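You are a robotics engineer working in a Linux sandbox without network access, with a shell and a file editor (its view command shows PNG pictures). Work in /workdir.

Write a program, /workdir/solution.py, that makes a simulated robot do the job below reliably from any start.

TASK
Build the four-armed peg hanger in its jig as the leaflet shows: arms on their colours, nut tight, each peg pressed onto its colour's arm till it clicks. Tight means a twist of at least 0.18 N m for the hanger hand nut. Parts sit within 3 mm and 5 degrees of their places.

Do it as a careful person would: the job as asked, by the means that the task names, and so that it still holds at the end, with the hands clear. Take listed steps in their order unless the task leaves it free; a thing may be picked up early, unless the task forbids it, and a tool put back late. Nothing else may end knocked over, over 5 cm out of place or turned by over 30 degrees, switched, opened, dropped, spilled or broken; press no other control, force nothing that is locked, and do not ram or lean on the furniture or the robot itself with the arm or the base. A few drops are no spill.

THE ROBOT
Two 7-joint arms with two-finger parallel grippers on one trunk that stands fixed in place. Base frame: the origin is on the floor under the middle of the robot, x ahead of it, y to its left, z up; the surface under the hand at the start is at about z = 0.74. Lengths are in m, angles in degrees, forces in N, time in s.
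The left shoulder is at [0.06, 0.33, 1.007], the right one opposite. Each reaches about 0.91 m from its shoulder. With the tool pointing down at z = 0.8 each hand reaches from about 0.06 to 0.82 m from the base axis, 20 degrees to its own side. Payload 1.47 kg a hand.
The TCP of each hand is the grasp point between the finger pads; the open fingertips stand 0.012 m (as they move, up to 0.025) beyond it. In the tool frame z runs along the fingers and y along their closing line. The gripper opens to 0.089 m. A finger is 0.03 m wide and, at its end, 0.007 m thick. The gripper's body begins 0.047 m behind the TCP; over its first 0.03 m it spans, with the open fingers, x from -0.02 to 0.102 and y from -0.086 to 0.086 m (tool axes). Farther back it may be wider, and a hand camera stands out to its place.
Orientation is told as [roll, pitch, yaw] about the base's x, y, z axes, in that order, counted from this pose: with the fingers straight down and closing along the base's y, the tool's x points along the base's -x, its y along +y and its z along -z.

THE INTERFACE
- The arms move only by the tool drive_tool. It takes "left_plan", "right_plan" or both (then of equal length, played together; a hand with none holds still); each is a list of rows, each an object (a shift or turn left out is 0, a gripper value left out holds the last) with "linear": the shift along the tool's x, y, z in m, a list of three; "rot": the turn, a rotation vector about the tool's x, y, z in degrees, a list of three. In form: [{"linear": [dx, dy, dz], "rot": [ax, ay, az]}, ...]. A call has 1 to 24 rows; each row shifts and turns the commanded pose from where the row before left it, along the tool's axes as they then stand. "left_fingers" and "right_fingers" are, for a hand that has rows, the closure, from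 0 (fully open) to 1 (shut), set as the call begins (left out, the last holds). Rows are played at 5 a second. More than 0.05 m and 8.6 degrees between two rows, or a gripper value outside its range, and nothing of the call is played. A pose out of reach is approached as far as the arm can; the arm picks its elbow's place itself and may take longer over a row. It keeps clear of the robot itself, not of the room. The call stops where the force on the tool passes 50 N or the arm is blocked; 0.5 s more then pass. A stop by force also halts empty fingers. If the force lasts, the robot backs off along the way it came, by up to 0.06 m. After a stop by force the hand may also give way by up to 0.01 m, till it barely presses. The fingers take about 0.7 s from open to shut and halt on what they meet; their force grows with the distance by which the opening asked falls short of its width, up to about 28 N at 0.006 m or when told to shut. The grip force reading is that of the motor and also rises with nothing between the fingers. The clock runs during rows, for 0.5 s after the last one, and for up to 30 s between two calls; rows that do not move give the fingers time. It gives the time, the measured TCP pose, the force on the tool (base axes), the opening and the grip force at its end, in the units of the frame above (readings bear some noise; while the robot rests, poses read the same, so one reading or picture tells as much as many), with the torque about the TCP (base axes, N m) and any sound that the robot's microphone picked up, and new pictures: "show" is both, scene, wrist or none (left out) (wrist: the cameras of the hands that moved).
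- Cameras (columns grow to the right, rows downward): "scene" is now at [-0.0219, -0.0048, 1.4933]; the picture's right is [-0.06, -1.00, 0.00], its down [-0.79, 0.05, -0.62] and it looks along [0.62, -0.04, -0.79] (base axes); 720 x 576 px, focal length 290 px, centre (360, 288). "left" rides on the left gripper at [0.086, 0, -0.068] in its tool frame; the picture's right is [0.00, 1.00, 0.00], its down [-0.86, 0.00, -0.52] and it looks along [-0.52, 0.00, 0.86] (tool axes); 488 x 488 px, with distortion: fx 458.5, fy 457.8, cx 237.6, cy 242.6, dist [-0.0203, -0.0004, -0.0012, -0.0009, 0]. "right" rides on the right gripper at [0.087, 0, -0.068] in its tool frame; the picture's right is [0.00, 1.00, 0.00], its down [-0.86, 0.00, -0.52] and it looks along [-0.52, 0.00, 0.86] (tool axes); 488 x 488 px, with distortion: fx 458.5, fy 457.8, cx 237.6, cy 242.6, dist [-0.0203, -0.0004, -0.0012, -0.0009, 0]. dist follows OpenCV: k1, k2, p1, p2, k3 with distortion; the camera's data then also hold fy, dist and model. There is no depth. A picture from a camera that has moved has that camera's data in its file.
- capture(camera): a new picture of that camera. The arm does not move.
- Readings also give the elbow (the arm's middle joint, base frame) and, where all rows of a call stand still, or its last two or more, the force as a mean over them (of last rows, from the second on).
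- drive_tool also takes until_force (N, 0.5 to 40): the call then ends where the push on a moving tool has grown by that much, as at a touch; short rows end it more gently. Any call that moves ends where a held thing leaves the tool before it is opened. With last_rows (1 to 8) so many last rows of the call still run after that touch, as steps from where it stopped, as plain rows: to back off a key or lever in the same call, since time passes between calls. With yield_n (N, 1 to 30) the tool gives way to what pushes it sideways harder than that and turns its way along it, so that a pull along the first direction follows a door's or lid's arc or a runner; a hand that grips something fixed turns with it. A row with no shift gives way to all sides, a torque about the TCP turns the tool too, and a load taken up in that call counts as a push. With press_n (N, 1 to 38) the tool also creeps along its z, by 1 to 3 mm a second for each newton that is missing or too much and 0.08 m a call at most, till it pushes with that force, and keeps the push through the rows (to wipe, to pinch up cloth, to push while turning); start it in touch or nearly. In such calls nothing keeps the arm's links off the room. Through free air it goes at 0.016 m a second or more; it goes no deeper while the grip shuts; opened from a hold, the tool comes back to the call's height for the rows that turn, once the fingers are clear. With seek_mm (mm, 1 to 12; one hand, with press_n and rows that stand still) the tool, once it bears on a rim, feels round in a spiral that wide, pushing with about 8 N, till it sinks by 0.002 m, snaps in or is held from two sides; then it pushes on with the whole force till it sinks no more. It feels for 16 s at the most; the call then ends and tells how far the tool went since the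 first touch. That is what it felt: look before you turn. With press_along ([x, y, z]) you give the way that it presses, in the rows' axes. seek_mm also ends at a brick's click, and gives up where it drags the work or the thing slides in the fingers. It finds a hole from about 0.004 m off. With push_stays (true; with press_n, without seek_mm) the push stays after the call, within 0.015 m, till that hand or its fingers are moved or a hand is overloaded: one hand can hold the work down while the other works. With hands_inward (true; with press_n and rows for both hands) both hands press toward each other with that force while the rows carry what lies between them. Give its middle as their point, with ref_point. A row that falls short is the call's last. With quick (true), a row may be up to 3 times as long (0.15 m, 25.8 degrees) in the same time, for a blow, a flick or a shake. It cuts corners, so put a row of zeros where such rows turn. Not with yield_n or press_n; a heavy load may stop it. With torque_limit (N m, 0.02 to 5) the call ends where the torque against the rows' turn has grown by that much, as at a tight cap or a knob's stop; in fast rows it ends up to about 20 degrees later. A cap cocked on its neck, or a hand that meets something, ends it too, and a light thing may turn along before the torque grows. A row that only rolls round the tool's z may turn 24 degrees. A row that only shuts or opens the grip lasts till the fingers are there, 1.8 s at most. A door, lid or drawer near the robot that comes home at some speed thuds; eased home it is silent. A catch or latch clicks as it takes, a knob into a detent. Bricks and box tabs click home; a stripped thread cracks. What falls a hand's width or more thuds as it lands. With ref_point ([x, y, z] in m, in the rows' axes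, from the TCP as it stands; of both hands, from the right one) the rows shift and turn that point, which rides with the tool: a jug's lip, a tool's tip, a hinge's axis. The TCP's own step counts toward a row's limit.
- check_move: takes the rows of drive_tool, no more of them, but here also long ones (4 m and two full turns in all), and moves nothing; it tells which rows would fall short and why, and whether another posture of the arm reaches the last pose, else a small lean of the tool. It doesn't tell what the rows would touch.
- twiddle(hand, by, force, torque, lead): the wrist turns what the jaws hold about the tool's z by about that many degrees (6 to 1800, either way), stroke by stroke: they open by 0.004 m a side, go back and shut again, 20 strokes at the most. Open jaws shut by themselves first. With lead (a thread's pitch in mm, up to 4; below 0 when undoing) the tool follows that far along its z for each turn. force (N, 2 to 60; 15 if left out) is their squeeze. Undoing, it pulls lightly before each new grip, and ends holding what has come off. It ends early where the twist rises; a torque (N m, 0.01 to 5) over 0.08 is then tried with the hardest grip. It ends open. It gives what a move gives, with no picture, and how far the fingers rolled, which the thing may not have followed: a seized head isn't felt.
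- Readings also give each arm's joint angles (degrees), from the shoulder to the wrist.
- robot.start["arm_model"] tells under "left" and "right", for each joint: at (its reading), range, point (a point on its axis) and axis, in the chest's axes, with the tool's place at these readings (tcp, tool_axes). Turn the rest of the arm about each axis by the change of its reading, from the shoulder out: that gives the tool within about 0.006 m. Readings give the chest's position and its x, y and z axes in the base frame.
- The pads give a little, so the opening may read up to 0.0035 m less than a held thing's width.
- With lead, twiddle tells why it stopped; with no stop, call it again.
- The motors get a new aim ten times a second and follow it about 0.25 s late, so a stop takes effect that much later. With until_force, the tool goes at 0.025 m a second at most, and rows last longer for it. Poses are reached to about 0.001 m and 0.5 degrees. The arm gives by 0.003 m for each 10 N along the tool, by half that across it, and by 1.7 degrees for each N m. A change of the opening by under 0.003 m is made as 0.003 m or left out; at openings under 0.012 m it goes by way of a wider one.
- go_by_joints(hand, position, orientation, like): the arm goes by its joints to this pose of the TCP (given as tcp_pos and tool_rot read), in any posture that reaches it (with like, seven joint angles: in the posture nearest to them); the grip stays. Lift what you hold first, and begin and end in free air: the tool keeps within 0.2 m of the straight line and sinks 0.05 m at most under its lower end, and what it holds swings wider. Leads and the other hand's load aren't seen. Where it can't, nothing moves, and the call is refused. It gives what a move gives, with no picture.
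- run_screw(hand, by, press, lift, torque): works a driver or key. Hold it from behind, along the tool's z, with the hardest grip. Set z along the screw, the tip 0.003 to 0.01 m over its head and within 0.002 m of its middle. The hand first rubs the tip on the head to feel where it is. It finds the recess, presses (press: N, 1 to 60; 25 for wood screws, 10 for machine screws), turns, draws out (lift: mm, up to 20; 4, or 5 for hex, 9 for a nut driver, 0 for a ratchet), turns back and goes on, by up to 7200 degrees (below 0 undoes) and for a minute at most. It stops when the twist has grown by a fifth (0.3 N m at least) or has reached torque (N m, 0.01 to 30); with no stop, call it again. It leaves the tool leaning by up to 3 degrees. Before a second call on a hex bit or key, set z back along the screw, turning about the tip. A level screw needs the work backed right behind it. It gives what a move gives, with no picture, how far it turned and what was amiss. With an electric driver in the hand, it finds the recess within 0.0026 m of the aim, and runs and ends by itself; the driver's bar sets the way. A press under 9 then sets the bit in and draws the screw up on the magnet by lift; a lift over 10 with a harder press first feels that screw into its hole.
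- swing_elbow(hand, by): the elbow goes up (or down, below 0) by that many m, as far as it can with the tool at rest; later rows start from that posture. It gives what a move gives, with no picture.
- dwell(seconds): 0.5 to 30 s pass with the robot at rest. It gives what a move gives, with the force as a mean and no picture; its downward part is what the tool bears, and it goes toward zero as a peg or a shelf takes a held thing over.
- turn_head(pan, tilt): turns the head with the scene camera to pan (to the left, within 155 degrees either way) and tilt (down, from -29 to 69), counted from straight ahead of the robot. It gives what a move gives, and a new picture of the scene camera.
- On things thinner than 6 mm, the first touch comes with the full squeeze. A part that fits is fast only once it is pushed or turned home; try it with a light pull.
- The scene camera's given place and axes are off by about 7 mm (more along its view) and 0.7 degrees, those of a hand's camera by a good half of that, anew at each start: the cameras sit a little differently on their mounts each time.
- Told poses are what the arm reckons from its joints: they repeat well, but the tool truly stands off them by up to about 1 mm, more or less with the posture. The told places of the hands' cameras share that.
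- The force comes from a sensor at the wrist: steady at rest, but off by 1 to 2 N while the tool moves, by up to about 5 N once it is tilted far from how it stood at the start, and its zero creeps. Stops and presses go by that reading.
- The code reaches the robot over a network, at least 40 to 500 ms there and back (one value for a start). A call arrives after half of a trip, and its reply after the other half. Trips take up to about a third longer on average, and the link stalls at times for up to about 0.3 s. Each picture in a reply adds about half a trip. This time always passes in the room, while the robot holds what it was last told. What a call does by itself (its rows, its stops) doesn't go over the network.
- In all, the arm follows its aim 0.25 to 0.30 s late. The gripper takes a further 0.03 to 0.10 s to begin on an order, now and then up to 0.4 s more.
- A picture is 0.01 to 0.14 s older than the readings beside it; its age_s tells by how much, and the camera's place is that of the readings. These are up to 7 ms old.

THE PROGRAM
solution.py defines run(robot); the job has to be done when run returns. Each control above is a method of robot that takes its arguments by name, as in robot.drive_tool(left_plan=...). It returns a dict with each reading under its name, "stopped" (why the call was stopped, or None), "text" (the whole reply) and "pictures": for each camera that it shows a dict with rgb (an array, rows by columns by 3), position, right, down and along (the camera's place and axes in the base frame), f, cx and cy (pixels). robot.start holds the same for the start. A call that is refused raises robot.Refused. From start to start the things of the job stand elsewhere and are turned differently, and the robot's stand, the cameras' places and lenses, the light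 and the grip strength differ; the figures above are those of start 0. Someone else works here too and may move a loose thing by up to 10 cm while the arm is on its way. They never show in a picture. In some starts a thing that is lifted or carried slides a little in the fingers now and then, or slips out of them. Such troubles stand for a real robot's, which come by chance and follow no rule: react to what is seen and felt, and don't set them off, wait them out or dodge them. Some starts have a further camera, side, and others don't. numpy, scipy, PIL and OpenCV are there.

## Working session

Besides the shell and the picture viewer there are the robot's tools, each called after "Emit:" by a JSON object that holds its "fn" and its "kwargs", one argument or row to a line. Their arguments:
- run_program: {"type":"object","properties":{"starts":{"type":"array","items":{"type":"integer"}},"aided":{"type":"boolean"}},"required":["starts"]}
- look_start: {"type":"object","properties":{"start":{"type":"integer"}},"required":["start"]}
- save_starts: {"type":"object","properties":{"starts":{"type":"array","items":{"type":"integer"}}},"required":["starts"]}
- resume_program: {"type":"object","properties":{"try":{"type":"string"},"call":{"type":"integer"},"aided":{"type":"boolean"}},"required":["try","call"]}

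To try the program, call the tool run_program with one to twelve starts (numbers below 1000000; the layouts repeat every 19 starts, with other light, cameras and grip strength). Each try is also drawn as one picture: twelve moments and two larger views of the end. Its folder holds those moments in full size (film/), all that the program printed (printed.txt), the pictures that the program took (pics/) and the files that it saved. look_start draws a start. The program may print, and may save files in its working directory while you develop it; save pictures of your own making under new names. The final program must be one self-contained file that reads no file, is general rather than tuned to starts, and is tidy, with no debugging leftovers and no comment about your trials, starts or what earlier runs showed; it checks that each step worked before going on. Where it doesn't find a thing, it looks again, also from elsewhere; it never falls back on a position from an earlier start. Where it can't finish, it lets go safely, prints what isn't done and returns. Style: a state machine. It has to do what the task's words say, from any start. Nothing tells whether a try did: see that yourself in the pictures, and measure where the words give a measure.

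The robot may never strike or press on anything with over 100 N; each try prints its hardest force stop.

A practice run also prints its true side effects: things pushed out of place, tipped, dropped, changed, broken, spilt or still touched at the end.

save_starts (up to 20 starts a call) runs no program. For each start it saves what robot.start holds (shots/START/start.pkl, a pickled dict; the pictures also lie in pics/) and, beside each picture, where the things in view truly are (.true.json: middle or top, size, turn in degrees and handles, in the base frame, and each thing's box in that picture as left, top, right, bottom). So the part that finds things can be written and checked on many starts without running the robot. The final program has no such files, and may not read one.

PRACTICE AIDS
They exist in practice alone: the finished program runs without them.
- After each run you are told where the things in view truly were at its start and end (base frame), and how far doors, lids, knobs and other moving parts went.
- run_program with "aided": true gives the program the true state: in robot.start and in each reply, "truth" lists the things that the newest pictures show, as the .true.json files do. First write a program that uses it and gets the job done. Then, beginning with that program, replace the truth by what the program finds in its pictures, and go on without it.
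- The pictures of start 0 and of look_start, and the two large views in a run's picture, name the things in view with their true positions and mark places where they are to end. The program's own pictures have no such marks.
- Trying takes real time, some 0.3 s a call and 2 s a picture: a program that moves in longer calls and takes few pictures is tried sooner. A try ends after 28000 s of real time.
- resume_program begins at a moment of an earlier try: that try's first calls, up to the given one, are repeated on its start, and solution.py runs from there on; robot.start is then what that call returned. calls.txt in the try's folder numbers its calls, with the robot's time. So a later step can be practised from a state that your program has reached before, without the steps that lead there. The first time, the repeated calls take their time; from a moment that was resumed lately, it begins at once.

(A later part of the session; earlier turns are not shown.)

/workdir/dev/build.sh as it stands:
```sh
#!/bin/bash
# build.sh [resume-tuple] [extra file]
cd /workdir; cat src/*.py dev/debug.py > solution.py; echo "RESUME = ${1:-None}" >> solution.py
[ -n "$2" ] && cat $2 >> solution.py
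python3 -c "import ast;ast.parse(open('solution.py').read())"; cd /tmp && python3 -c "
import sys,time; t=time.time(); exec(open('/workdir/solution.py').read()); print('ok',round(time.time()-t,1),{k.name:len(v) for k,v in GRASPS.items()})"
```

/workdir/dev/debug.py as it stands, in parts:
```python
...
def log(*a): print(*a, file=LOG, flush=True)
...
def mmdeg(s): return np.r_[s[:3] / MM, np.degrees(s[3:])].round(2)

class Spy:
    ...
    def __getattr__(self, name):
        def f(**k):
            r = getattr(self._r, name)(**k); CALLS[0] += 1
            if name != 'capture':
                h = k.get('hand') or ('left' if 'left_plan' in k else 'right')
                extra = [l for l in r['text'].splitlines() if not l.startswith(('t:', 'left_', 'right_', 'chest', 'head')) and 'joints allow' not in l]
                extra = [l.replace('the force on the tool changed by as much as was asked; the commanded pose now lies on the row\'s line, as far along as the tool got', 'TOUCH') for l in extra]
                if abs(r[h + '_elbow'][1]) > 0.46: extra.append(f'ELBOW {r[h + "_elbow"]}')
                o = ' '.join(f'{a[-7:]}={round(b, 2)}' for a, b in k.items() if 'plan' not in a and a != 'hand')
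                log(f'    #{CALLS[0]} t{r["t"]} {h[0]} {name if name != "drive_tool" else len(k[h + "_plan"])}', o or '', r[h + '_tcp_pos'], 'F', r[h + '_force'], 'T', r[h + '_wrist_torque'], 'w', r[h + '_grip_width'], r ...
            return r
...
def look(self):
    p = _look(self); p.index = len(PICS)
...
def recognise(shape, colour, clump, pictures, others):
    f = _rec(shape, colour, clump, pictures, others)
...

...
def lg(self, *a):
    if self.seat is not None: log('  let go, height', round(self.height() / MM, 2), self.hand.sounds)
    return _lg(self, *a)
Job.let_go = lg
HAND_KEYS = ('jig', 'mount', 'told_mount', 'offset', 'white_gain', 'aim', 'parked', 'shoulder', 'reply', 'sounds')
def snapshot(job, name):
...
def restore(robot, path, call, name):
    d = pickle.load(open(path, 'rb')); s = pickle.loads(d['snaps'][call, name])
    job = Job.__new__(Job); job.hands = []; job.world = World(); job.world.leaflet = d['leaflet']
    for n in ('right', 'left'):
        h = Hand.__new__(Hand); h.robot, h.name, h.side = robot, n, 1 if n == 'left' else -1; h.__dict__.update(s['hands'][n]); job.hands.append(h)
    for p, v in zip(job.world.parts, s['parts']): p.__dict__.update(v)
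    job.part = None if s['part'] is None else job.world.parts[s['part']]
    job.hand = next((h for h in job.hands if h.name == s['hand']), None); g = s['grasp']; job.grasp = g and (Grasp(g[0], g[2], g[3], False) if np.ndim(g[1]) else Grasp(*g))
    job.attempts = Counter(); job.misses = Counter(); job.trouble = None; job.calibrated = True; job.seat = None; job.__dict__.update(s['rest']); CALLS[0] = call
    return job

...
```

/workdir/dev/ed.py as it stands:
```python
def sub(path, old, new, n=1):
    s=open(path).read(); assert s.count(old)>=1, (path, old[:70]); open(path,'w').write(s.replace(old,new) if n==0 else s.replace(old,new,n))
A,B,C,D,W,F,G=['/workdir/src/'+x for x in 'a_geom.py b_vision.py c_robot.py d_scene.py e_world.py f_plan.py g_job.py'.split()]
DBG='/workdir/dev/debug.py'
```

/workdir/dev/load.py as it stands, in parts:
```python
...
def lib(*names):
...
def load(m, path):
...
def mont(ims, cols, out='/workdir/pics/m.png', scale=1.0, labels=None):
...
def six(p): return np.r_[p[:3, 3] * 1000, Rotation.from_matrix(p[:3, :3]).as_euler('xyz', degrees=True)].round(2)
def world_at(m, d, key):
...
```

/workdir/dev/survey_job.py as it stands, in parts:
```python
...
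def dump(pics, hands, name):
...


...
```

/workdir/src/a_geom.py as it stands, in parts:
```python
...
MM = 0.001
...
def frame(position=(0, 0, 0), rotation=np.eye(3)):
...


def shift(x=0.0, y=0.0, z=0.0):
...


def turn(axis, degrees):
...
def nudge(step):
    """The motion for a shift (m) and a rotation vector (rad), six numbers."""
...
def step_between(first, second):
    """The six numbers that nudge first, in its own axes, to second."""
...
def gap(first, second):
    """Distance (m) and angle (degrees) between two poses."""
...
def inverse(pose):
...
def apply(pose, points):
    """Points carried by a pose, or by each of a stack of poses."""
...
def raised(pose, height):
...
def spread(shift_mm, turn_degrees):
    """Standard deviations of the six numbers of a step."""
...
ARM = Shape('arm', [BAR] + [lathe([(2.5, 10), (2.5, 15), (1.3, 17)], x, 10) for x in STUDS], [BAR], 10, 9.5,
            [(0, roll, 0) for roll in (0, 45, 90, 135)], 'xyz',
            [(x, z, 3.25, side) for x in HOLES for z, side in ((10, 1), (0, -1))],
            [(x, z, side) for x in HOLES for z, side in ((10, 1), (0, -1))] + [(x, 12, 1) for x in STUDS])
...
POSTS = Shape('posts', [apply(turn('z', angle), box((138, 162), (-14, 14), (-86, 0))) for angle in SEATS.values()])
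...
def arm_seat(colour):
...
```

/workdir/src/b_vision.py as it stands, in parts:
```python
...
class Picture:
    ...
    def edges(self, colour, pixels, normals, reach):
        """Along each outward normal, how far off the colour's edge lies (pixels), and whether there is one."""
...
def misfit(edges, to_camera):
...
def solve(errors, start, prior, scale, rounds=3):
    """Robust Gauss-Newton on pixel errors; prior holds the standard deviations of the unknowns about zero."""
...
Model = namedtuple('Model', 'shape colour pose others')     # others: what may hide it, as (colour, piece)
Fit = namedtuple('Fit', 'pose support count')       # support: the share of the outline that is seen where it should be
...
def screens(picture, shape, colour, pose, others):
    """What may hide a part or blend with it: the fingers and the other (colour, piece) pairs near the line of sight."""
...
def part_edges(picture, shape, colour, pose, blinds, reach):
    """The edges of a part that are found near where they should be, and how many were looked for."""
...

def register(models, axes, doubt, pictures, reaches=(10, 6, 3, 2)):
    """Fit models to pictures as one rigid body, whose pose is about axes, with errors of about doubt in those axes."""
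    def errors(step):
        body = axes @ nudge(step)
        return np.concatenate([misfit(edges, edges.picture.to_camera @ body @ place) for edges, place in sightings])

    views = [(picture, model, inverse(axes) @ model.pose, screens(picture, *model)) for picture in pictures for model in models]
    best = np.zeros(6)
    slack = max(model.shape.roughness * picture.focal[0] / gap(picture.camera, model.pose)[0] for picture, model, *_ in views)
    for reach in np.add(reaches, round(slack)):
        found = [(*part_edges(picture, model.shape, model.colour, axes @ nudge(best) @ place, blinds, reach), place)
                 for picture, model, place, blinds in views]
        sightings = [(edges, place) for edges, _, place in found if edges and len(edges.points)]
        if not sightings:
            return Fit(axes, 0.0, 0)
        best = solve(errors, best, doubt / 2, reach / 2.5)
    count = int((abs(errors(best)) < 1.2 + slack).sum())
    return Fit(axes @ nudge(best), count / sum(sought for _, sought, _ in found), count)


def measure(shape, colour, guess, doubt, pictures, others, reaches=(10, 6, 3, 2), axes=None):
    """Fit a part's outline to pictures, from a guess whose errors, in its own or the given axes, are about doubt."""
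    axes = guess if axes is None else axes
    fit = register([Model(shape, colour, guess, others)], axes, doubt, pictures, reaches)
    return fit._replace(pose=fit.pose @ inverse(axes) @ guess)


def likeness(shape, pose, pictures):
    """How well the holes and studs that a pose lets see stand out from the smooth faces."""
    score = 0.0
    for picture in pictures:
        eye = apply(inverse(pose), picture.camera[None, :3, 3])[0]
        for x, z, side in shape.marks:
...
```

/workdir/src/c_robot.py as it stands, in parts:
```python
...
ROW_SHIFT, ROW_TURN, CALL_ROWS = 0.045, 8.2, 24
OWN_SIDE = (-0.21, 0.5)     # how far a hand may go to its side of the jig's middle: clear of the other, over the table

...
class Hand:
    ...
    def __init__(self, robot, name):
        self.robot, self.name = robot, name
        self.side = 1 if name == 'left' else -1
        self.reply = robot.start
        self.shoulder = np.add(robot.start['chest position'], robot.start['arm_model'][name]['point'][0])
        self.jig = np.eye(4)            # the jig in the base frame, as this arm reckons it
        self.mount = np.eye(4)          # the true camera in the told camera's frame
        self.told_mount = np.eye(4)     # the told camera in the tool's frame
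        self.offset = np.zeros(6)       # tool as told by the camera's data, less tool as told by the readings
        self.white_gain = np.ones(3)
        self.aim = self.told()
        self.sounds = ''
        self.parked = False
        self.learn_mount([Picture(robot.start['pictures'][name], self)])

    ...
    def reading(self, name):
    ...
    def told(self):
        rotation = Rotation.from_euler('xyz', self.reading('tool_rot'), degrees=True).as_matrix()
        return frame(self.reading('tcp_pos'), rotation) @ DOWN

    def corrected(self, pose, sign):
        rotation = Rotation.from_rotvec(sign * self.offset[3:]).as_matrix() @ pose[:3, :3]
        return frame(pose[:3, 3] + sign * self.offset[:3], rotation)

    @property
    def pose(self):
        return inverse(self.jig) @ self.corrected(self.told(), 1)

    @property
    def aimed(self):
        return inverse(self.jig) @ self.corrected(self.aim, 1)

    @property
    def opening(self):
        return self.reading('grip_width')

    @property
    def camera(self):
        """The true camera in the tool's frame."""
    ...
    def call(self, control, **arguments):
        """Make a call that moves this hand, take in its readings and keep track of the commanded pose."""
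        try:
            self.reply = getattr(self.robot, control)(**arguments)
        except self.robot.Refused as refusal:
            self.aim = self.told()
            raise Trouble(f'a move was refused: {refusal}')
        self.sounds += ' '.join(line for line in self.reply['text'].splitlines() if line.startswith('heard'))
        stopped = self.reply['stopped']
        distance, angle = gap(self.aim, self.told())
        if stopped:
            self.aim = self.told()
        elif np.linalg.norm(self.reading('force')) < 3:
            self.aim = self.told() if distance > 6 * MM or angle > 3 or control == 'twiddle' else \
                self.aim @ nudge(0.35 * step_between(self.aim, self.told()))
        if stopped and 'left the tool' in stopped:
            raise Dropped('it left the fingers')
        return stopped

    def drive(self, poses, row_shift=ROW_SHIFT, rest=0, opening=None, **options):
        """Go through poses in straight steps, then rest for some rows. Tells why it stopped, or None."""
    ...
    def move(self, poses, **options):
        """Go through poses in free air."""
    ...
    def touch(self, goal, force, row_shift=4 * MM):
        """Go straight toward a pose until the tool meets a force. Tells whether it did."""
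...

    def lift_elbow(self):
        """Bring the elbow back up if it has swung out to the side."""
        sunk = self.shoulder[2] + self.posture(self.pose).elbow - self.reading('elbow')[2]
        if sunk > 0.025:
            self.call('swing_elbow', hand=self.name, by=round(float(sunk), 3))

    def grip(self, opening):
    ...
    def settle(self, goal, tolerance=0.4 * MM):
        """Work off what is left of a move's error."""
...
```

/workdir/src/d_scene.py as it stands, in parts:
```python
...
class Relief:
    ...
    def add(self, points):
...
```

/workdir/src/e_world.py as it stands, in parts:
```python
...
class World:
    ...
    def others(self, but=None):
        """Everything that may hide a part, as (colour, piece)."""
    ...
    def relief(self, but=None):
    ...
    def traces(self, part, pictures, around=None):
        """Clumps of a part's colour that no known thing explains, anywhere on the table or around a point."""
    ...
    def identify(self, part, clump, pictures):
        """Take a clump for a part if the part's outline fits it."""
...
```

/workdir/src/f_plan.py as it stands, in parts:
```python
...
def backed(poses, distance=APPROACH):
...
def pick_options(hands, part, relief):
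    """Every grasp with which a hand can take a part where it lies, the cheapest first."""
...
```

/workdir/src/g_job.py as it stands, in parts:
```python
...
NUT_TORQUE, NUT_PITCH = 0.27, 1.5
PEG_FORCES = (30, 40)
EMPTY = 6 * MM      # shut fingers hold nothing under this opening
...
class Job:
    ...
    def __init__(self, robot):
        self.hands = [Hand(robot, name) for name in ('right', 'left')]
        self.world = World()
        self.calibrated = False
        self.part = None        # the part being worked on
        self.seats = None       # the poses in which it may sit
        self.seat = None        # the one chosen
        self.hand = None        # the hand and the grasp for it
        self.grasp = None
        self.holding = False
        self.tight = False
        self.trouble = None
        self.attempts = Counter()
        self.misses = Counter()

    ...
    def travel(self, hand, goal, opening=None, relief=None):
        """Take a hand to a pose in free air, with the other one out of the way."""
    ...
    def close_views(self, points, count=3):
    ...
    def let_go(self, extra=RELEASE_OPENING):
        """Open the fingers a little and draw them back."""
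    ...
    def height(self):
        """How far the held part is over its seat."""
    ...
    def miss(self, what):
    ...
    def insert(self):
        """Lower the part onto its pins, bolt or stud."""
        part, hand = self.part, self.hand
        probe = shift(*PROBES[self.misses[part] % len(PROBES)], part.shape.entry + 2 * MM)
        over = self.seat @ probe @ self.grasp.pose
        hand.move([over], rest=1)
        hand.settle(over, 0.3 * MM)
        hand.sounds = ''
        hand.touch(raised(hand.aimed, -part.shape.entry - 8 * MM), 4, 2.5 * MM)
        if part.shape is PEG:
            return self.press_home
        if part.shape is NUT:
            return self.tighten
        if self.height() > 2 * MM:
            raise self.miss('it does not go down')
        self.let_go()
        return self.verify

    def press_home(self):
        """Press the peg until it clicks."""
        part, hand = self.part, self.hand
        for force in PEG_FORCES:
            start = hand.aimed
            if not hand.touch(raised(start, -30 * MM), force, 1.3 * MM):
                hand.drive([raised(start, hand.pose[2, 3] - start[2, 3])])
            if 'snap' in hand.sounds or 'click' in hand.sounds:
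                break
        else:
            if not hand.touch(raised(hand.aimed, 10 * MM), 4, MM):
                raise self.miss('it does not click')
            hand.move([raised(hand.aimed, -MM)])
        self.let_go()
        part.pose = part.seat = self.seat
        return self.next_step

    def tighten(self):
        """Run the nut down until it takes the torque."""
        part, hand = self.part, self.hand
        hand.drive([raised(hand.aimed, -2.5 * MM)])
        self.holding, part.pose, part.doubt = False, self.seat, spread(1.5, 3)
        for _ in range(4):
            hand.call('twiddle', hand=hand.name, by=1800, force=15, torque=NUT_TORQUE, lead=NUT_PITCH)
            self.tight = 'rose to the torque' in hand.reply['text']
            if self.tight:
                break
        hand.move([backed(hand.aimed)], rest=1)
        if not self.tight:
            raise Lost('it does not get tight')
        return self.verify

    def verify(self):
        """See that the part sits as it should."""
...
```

```bash
cd /workdir && sed -n 228,272p runs/009_start37/log.txt | grep -v "^.*pic \|^    #" | cut -c1-200; cat > dev/t6.py <<'E'
import sys; sys.path.insert(0,'dev')
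from load import *
m=lib()
hands,pics,d=load(m,f'runs/009_start37/dump.pkl')
ims=[pics[i].raw for i in (43,44,45,46)]
for c in (479,545):
    i=max(j for j,p in enumerate(d['pics']) if p['call']<=c); ims.append(pics[i].raw)
mont(ims,3,scale=0.8)
E
python3 dev/t6.py
```

```text
   measure blue arm pics [42] sup 1.00 n 191 pose [-62.98  61.79  -0.19  -0.     0.02 134.9 ] step [-0.28  0.85 -0.19 -0.    0.02 -0.1 ]
STATE next_step #154 blue arm
STATE examine #154 yellow arm
   recognise yellow arm pics [43, 44, 45] clump 3370 [117. 185. -78.] sup 0.66 n 449 pose [ 109.8   182.58  -84.97   11.14   -0.25 -166.22]
STATE plan #162 yellow arm
  grasp left [ 64.15   0.    29.69 180.   -14.   180.  ] skew 12 w 0.018000000000000002 cpu 0.6
STATE pick #162 yellow arm
   measure yellow arm pics [46] sup 1.00 n 148 pose [ 108.97  182.78  -85.99    4.79    0.55 -166.15] step [ 0.75 -0.59 -0.92 -6.34  0.8  -0.05]
TROUBLE Lost the fingers met something on the way to it
STATE recover #167 yellow arm
STATE next_step #168 yellow arm
STATE examine #168 yellow arm
   recognise yellow arm pics [47, 48, 49] clump 4116 [110. 183. -77.] sup 0.91 n 615 pose [ 109.    183.39  -85.11   -2.58   -0.31 -166.16]
   measure yellow arm pics [47, 48, 49] sup 0.82 n 552 pose [ 109.1   183.3   -85.69   -0.1     0.06 -166.28] step [-0.08  0.12  0.31 -0.1   0.06 -0.11]
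STATE plan #175 yellow arm
  grasp left [ 64.15   0.    29.69 180.   -14.   180.  ] skew 0 w 0.018000000000000002 cpu 0.7
STATE pick #175 yellow arm
   measure yellow arm pics [50] sup 1.00 n 147 pose [ 109.29  183.34  -85.66   -0.1     0.03 -166.11] step [-0.19  0.    0.03  0.   -0.03  0.17]
```

View /workdir/pics/m.png

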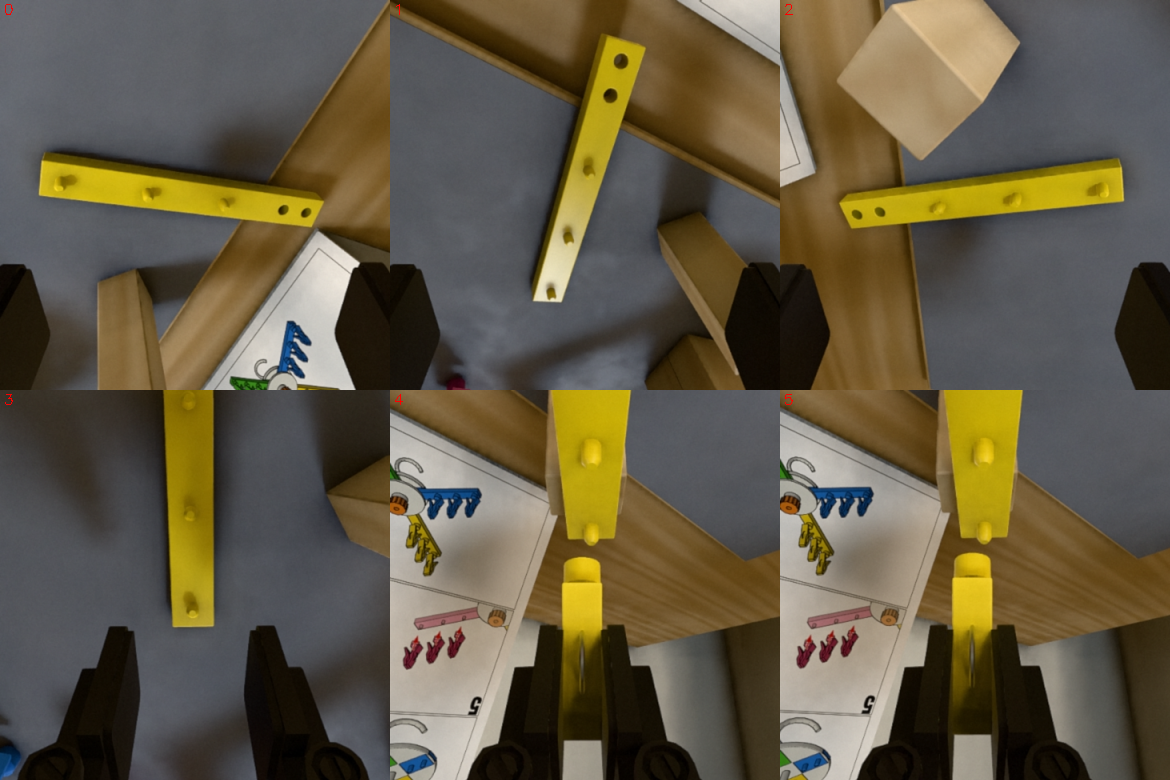

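```bash
cd /workdir && python3 - <<'E'
import sys; sys.path.insert(0,'dev')
from ed import *
s=open(B).read()
a=s.index("def register("); b=s.index("def measure(")
s=s[:a]+'''def register(models, axes, doubt, pictures, reaches=(10, 6, 3, 2)):
    """Fit models to pictures as one rigid body, whose pose is about axes, with errors of about doubt in those axes.

    The arm's reckoning errs a little with its posture, so each of several pictures may see the body a little aside.
    """
    def bodies(unknowns):
        body = axes @ nudge(unknowns[:6])
        return [frame(picture.camera[:3, :2] @ aside) @ body for picture, aside in zip(pictures, unknowns[6:].reshape(-1, 2))]

    def errors(unknowns):
        seen = bodies(unknowns)
        return np.concatenate([misfit(edges, edges.picture.to_camera @ seen[index] @ place) for edges, index, place in sightings])

    views = [(index, model, inverse(axes) @ model.pose, screens(picture, *model))
             for index, picture in enumerate(pictures) for model in models]
    prior = np.r_[doubt / 2, np.full(2 * len(pictures), 0.2 * MM if len(pictures) > 1 else 1e-6)]
    best = np.zeros(len(prior))
    slack = max(model.shape.roughness * picture.focal[0] / gap(picture.camera, model.pose)[0]
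                for picture in pictures for model in models)
    for reach in np.add(reaches, round(slack)):
        seen = bodies(best)
        found = [(*part_edges(pictures[index], model.shape, model.colour, seen[index] @ place, blinds, reach), index, place)
                 for index, model, place, blinds in views]
        sightings = [(edges, index, place) for edges, _, index, place in found if edges and len(edges.points)]
        if not sightings:
            return Fit(axes, 0.0, 0)
        best = solve(errors, best, prior, reach / 2.5)
    count = int((abs(errors(best)) < 1.2 + slack).sum())
    return Fit(axes @ nudge(best[:6]), count / sum(sought for _, sought, *_ in found), count)


'''+s[b:]
open(B,'w').write(s)
E
cat > dev/t11.py <<'E'
import sys,time; sys.path.insert(0,'dev')
from load import *
m=lib()
for run in sys.argv[1:]:
    hands,pics,d=load(m,f'runs/009_start{run}/dump.pkl'); seen={}
    for k in sorted(d['snaps']):
        if k[1]!='plan': continue
        w,s=world_at(m,d,k); part=w.parts[s['part']]
        if part.shape is m.PEG: continue
        seen[str(part)]=seen.get(str(part),0)+1
        if seen[str(part)]>2: continue
        k0=max(q[0] for q in d['snaps'] if q[1] in('examine','search') and q[0]<k[0])
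        P=[pics[j] for j,p in enumerate(d['pics']) if k0<p['call']<=k[0]][-3:]
        old=part.pose; t=time.time(); cl=w.traces(part,P,old[:3,3])[0]
        f=m.recognise(part.shape,part.colour,cl,P,w.others(part)); t=time.time()-t; ok=w.identify(part,cl,P)
        print(run,str(part)[:10],six(old),'->',six(f.pose),round(f.support,2),'flat' if part.doubt is m.FLAT else '',round(t,1))
E
python3 dev/t11.py 37 26 22 28 20
```

```text
37 green arm [  79.96 -147.72  -85.79   -0.08    0.02 -164.08] -> [  79.96 -147.55  -85.89   -1.02   -0.01 -164.06] 1.0 flat 0.8
37 green arm [ -30.04 -119.84  -85.73   -0.09   -0.13  -60.19] -> [ -30.17 -119.86  -85.5    -1.33   -0.27  -60.14] 0.97 flat 0.8
37 blue arm [ 59.03 234.88 -85.17  -0.03   0.06  -0.07] -> [ 58.96 234.75 -85.39  -1.01  -0.    -0.07] 1.0 flat 0.7
37 yellow arm [ 109.8   182.58  -84.97   11.14   -0.25 -166.22] -> [ 109.3   183.    -85.85    0.95   -0.29 -166.15] 0.92 flat 0.7
37 yellow arm [ 109.1   183.3   -85.69   -0.1     0.06 -166.28] -> [ 109.29  183.37  -86.08   -1.64   -0.26 -166.16] 0.97 flat 0.7
37 pink arm [ 105.84 -261.85  -85.6     0.04    0.04  165.66] -> [ 105.84 -261.89  -85.66    1.22    0.02  165.63] 0.99 flat 0.7
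37 pink arm [  30.58 -239.87  -85.54    0.07   -0.11  -60.38] -> [  30.56 -239.79  -85.5     0.15   -0.11  -60.41] 1.0 flat 0.7
37 white clam [-116.5   377.18  -85.47   -0.07    0.17   24.24] -> [-116.52  377.1   -85.42   -0.23    0.17   24.74] 0.86 flat 0.5
37 orange nut [ -81.68 -370.84  -85.82   -0.     -0.     95.63] -> [ -82.08 -370.95  -85.24    1.38    0.57   96.34] 0.93 flat 0.4
26 blue arm [144.28 249.6  -85.27   0.05   0.18  -5.36] -> [144.12 249.6  -85.51   1.19   0.08  -5.39] 0.99 flat 0.7
26 yellow arm [ 59.87 179.9  -85.68   0.18   0.17   0.06] -> [ 59.8  180.   -85.99   2.54   0.11   0.01] 1.0 flat 0.8
26 pink arm [  74.24 -273.96  -85.63   -0.02   -0.07   65.01] -> [  74.22 -274.12  -86.03   -0.08   -0.12   64.99] 1.0 flat 0.7
26 green arm [181.11 -53.31 -92.36  45.85   0.04 -90.25] -> [ 174.32  -53.75  -86.84 -135.28    0.15  -90.28] 0.98  0.7
26 green arm [180.99 -54.01 -92.78  45.44   0.17 -90.22] -> [ 174.11  -53.93  -87.17 -135.59    0.14  -90.24] 1.0  0.7
22 blue arm [ 155.65   57.29  -87.36  -31.01   -5.35 -101.6 ] -> [ 155.83   56.81  -88.65  -24.87   -5.45 -101.6 ] 0.98  0.7
22 green arm [ -11.37 -117.28  -85.5     0.04    0.01 -166.64] -> [ -11.34 -117.43  -85.46    0.53    0.02 -166.63] 1.0 flat 0.8
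22 yellow arm [ 60.28 179.9  -85.57   0.1    0.11   0.03] -> [ 60.2  180.01 -85.62   2.26   0.04   0.01] 0.99 flat 0.7
22 pink arm [  59.61 -235.11  -85.64    0.05   -0.11   -0.  ] -> [  59.63 -234.95  -85.5     1.72   -0.08    0.02] 0.99 flat 0.7
22 white clam [124.4  378.04 -85.47   0.06   0.03 -25.62] -> [124.37 377.96 -85.34   0.27  -0.02 -28.17] 0.93 flat 0.5
22 orange nut [-154.27 -371.18  -89.55  -44.83   -3.61   83.99] -> [-154.27 -371.14  -89.33   44.9     3.49  -95.68] 0.97  0.4
22 orange nut [-154.3  -371.27  -89.59  -44.55   -4.07   83.53] -> [-154.28 -371.22  -89.32  -44.45    6.24   94.34] 0.97  0.4
28 green arm [  14.   -141.86  -85.56    0.01    0.06  169.62] -> [  14.02 -141.88  -85.84   -0.08   -0.01  169.67] 0.99 flat 0.8
28 blue arm [ 59.91 235.48 -85.44   0.03  -0.07  -0.04] -> [ 59.8  235.57 -85.65   0.27  -0.15  -0.02] 1.0 flat 0.7
28 yellow arm [156.52  86.8  -89.25 -30.79  -4.24 -97.6 ] -> [156.49  86.43 -89.34 -30.73  -4.29 -97.59] 0.99  0.7
20 green arm [-118.22   11.27  -85.42    0.06   -0.12  116.85] -> [-118.14   11.07  -85.74    1.37   -0.21  116.84] 0.94 flat 0.8
20 blue arm [120.35 248.66 -84.38  -0.39  -0.18 177.08] -> [120.4  248.4  -85.17   1.67  -0.07 177.05] 0.97 flat 0.7
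20 yellow arm [ 59.68 179.79 -85.67   0.05   0.12   0.01] -> [ 59.8  179.86 -85.84   1.64   0.1    0.02] 1.0 flat 0.7
20 pink arm [  88.9  -258.78  -85.46   -0.02   -0.    158.49] -> [  89.06 -258.93  -85.97   -0.51   -0.1   158.55] 1.0 flat 0.7
20 white clam [153.51 351.73 -86.22 -16.95   3.95 -77.73] -> [153.53 351.69 -86.28 -16.95   3.84 -77.98] 0.97  0.4
20 white clam [154.86 352.44 -86.33 -16.54   3.88 -77.58] -> [154.79 352.38 -86.66 -16.2    4.35 -75.63] 0.96  0.5
20 orange nut [  48.07 -364.08  -85.65    0.01   -0.      2.  ] -> [  48.   -363.9   -85.05    0.74    0.06    2.82] 1.0 flat 0.4
20 orange nut [   7.52 -134.65  -85.67    0.01    0.01   -9.57] -> [   7.41 -134.6   -85.      0.37    0.22    8.46] 1.0 flat 0.4
```

```bash
cd /workdir && python3 - <<'E'
import sys; sys.path.insert(0,'dev')
from ed import *
sub(C,'''    def lift_elbow(self):''','''    def press(self, tip, force, unloaded):
        """Push a held thing's tip straight down, step by step, until it clicks or takes a force; then ease off.

        The arm gives sideways and tilts under load, so each step also works off the side force and the tilt.
        """
        start, sideways = self.pose, np.zeros(3)
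        for _ in range(PRESS_STEPS):
            load = self.force - unloaded
            if self.clicked or load[2] > force:
                break
            sideways = 0.5 * sideways + SIDE_GIVE * load * (1, 1, 0)
            down = min(PRESS_STEP, (force - load[2]) * PUSH_GIVE + 0.6 * MM)
            tilt = Rotation.from_matrix(start[:3, :3] @ self.pose[:3, :3].T).as_rotvec()
            step = nudge(np.r_[sideways - (0, 0, down), 0.8 * tilt])
            if self.drive([frame(tip) @ step @ frame(-tip) @ self.aimed], rest=2):
                break
            tip = tip + step[:3, 3]
        self.drive([raised(self.pose, 0.5 * MM)], row_shift=8 * MM, rest=2)

    def lift_elbow(self):''')
sub(C,'''    @property
    def camera(self):''','''    @property
    def force(self):
        return self.reading('force') @ self.jig[:3, :3]

    @property
    def camera(self):''')
sub(C,'''        self.sounds += ' '.join(line for line in self.reply['text'].splitlines() if line.startswith('heard'))
''','''        heard = ' '.join(line for line in self.reply['text'].splitlines() if line.startswith('heard'))
        self.clicked |= 'snap' in heard or 'click' in heard
''')
sub(C,"        self.sounds = ''\n","        self.clicked = False\n")
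sub(C,"OWN_SIDE = ","""PRESS_STEP, PRESS_STEPS = 4 * MM, 16
PUSH_GIVE, SIDE_GIVE = 0.45 * MM, 0.2 * MM      # by how much the arm gives for each newton
OWN_SIDE = """)
sub(G,'''        hand.move([over], rest=1)
        hand.settle(over, 0.3 * MM)
        hand.sounds = ''
''','''        hand.move([over], rest=1)
        hand.settle(over, 0.3 * MM)
        hand.clicked, self.unloaded = False, hand.force
''')
s=open(G).read()
a=s.index("        for force in PEG_FORCES:"); b=s.index("    def tighten(")
s=s[:a]+'''        hand.press(self.seat[:3, 3] + (0, 0, self.height()), PEG_FORCE, self.unloaded)
        if not hand.clicked:
            raise self.miss('it does not click')
        self.let_go()
        part.pose = part.seat = self.seat
        return self.next_step

'''+s[b:]
s=s.replace("PEG_FORCES = (30, 40)","PEG_FORCE = 44")
s=s.replace("        self.tight = False\n","        self.tight = False\n        self.unloaded = None    # the force reading before the part touched its seat\n")
open(G,'w').write(s)
sub(DBG,"self.hand.sounds)","self.hand.clicked)")
sub(DBG,"'reply', 'sounds')","'reply', 'clicked')")
sub(DBG,"h.robot, h.name, h.side = robot, n, 1 if n == 'left' else -1;","h.robot, h.name, h.side, h.clicked = robot, n, 1 if n == 'left' else -1, False;")
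sub(DBG,"r[h + '_tcp_pos'], 'F'","r[h + '_tcp_pos'], r[h + '_tool_rot'] if np.linalg.norm(r[h + '_force']) > 3 else '', 'F'")
E
cat > dev/e4.py <<'E'
def jig_models(w, blinds=()):
    oth = w.others() + list(blinds)
    return [Model(POSTS, 'wood', np.eye(4), [(c, p) for c, p in oth if not any(p is q for q in POSTS.pieces)])]
def look_arm(job, hand, arm, tool):
    w = job.world
    job.travel(hand, backed(tool), 32 * MM); pic = hand.look()
    at = arm_seat(arm.colour) @ shift(61.5 * MM)
    f = register(jig_models(w), at, spread((3, 3, 0.2), (0.1, 0.1, 0.3)), [pic], (16, 8, 4, 2))
    mo = f.pose @ inverse(at)
    fa = w.measure(arm, mo @ arm.pose, spread((1, 3, 0.1), (0.1, 0.1, 3)), [pic], reaches=(20, 10, 5, 2))
    arm.pose = inverse(mo) @ fa.pose
    e = step_between(arm_seat(arm.colour) @ shift(65.5 * MM), arm.pose @ shift(65.5 * MM))
    log('ARM', arm.colour, hand.name, 'post', round(f.support, 2), f.count, mmdeg(step_between(at, f.pose))[:2], 'arm', round(fa.support, 2), fa.count, 'stud err', mmdeg(e)[[0, 1, 5]])
    return mo
def experiment(job):
    w = job.world
    job.tighten(); job.verify()
    for arm in w.arms.values():
        job.part = arm; arm.pose = arm_seat(arm.colour)
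        opts = [o for o in pick_options(job.hands, arm, w.relief(arm)) if not o.grasp.askew and o.grasp.pose[0, 3] > 25 * MM and abs(o.grasp.pose[1, 1]) > 0.9]
        o = min(opts, key=lambda o: o.cost - o.grasp.pose[0, 3] / 0.02); hand = o.hand
        log('grasp', six(o.grasp.pose))
        mo = look_arm(job, hand, arm, arm_seat(arm.colour) @ o.grasp.pose)
        goal = mo @ arm.pose @ o.grasp.pose
        hand.move([backed(goal, 20 * MM)], rest=1); hand.touch(goal, 5); hand.settle(goal); hand.grip(0)
        goal = mo @ arm_seat(arm.colour) @ o.grasp.pose
        for _ in range(8):
            err = step_between(hand.pose, goal); log('  err', mmdeg(err))
            if abs(err[1]) < 0.3 * MM or np.linalg.norm(hand.force) > 16: break
            hand.drive([hand.aimed @ shift(y=np.clip(err[1], -1.2 * MM, 1.2 * MM)) @ turn('z', np.degrees(err[5]) * 0.5)], rest=2)
        hand.drive([hand.pose], rest=2)
        hand.grip(32 * MM); hand.move([backed(hand.aimed)], rest=1)
        look_arm(job, hand, arm, arm_seat(arm.colour) @ o.grasp.pose)
    offs = [(0, 0, 0), (2.5, 0, 1), (-3, 1, 1), (0, 2.5, 1), (1.8, 0, 0), (0, -1.8, 0)]
    for dx, dy, seek in offs:
        state = job.next_step
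        while state.__name__ != 'insert': state = state()
        hand, part = job.hand, job.part
        log('OFFSET', dx, dy, seek, 'seat', six(job.seat))
        over = job.seat @ shift(dx * MM, dy * MM, 9 * MM) @ job.grasp.pose
        hand.move([over], rest=1); hand.settle(over, 0.3 * MM); hand.clicked, job.unloaded = False, hand.force
        hand.touch(raised(hand.aimed, -15 * MM), 4, 2.5 * MM)
        rel = lambda: mmdeg(step_between(job.seat, hand.pose @ inverse(job.grasp.pose)))
        log('  touched', rel())
        if seek:
            hand.call('drive_tool', **{f'{hand.name}_plan': [{}] * 2}, press_n=10, seek_mm=4, press_along=(-hand.pose[2, :3]).tolist())
            log('  sought', rel()); hand.aim = hand.told()
            hand.touch(raised(hand.aimed, -4 * MM), 1, MM); log('  resync', rel())
        hand.press(job.seat[:3, 3] + (0, 0, job.height()), PEG_FORCE, job.unloaded)
        log('  pressed', rel(), hand.clicked)
        if not hand.clicked: break
        job.let_go(); part.pose = part.seat = job.seat
    for c in ('pink', 'yellow'):
        arm = w.arms[c]; job.part = arm
        pics = job.close_views(apply(arm.pose, ARM.cloud + (0, 0, 0.02)), 2)
        w.measure(arm, arm.pose, spread((2, 2, 1), (1, 1, 3)), pics)
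E
python3 -c "
import pickle; d=pickle.load(open('runs/009_start21/dump.pkl','rb')); print([k for k in sorted(d['snaps']) if 225<k[0]<265])"; sed -n 240,247p runs/009_start21/calls.txt | cut -c1-150
```

```text
[(228, 'pick'), (228, 'plan'), (236, 'deliver'), (238, 'insert'), (243, 'tighten'), (247, 'verify'), (248, 'next_step'), (248, 'pick'), (248, 'plan'), (259, 'deliver'), (261, 'insert')]
240 419.8 s drive_tool
241 421.0 s drive_tool
242 422.2 s drive_tool
243 423.7 s drive_tool
244 424.8 s drive_tool
245 488.6 s twiddle
246 535.0 s twiddle
247 536.3 s drive_tool
```

```bash
cd /workdir && dev/build.sh '("/workdir/runs/009_start21/dump.pkl", 243, "tighten")' dev/e4.py
```

```text
ok 1.5 {'arm': 6060, 'clamp plate': 72, 'nut': 816, 'peg': 26}
```

Emit:
{"fn": "resume_program", "kwargs": {
  "try": "009_start21",
  "call": 243
}}

```text
start 21: the program ran to its end; ended at 692 s after 104 calls; force stops 0; side effects: hanger peg pink2 is still touched; picture: runs/010_start21/film.png
truly, at the start (base frame, m): pink hanger arm middle [0.521, -0.265, 0.762], turned 0.0 degrees; yellow hanger arm middle [0.521, 0.15, 0.762], turned 0.0 degrees; blue hanger arm middle [0.521, 0.205, 0.762], turned 0.0 degrees; green hanger arm middle [0.482, -0.138, 0.762], turned -160.0 degrees; hanger clamp plate middle [0.46, 0.357, 0.759], turned 21.0 degrees; hanger hand nut middle [0.445, -0.407, 0.762], turned 72.0 degrees; pink hanger peg middle [0.399, -0.273, 0.782], turned 0.0 degrees; pink hanger peg middle [0.399, 0.155, 0.782], turned 0.0 degrees; pink hanger peg middle [0.341, -0.331, 0.782], turned 0.0 degrees; yellow hanger peg middle [0.341, 0.213, 0.782], turned 0.0 degrees; yellow hanger peg middle [0.341, -0.215, 0.782], turned 0.0 degrees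; yellow hanger peg middle [0.399, 0.271, 0.782], turned 0.0 degrees; blue hanger peg middle [0.399, 0.213, 0.782], turned 0.0 degrees; blue hanger peg middle [0.341, 0.271, 0.782], turned 0.0 degrees; blue hanger peg middle [0.399, -0.215, 0.782], turned 0.0 degrees; green hanger peg middle [0.341, -0.273, 0.782], turned 0.0 degrees
truly, at the end (base frame, m): pink hanger arm middle [0.525, -0.093, 0.847], turned -43.0 degrees; yellow hanger arm middle [0.523, 0.032, 0.847], turned 46.0 degrees; blue hanger arm middle [0.399, 0.031, 0.848], turned 135.0 degrees; green hanger arm middle [0.399, -0.094, 0.848], turned -134.0 degrees; hanger clamp plate middle [0.461, -0.031, 0.856], turned 61.0 degrees; hanger hand nut middle [0.461, -0.032, 0.871], turned 174.0 degrees; pink hanger peg middle [0.574, -0.137, 0.877], turned -43.0 degrees; pink hanger peg middle [0.399, 0.155, 0.782], turned 0.0 degrees; pink hanger peg middle [0.544, -0.11, 0.882], turned -44.0 degrees; yellow hanger peg middle [0.341, 0.213, 0.782], turned 0.0 degrees; yellow hanger peg middle [0.341, -0.215, 0.782], turned 0.0 degrees; yellow hanger peg middle [0.399, 0.271, 0.782], turned 0.0 degrees; blue hanger peg middle [0.399, 0.213, 0.782], turned 0.0 degrees; blue hanger peg middle [0.341, 0.271, 0.782], turned 0.0 degrees; blue hanger peg middle [0.399, -0.215, 0.782], turned 0.0 degrees; green hanger peg middle [0.341, -0.273, 0.782], turned 0.0 degrees
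^^^^^^^^^^^^^^^^^^^^^^^^^^^^^^^^^^^^^^^^^^^^^^^^^^^^^^^^^^^^^
  File "solution.py", line 777, in call
    self.reply = getattr(self.robot, control)(**arguments)
                 ~~~~~~~~~~~~~~~~~~~~~~~~~~~~^^^^^^^^^^^^^
  File "solution.py", line 1786, in f
    o = ' '.join(f'{a[-7:]}={round(b, 2)}' for a, b in k.items() if 'plan' not in a and a != 'hand')
  File "solution.py", line 1786, in <genexpr>
    o = ' '.join(f'{a[-7:]}={round(b, 2)}' for a, b in k.items() if 'plan' not in a and a != 'hand')
                             ~~~~~^^^^^^
TypeError: type list doesn't define __round__ method
```

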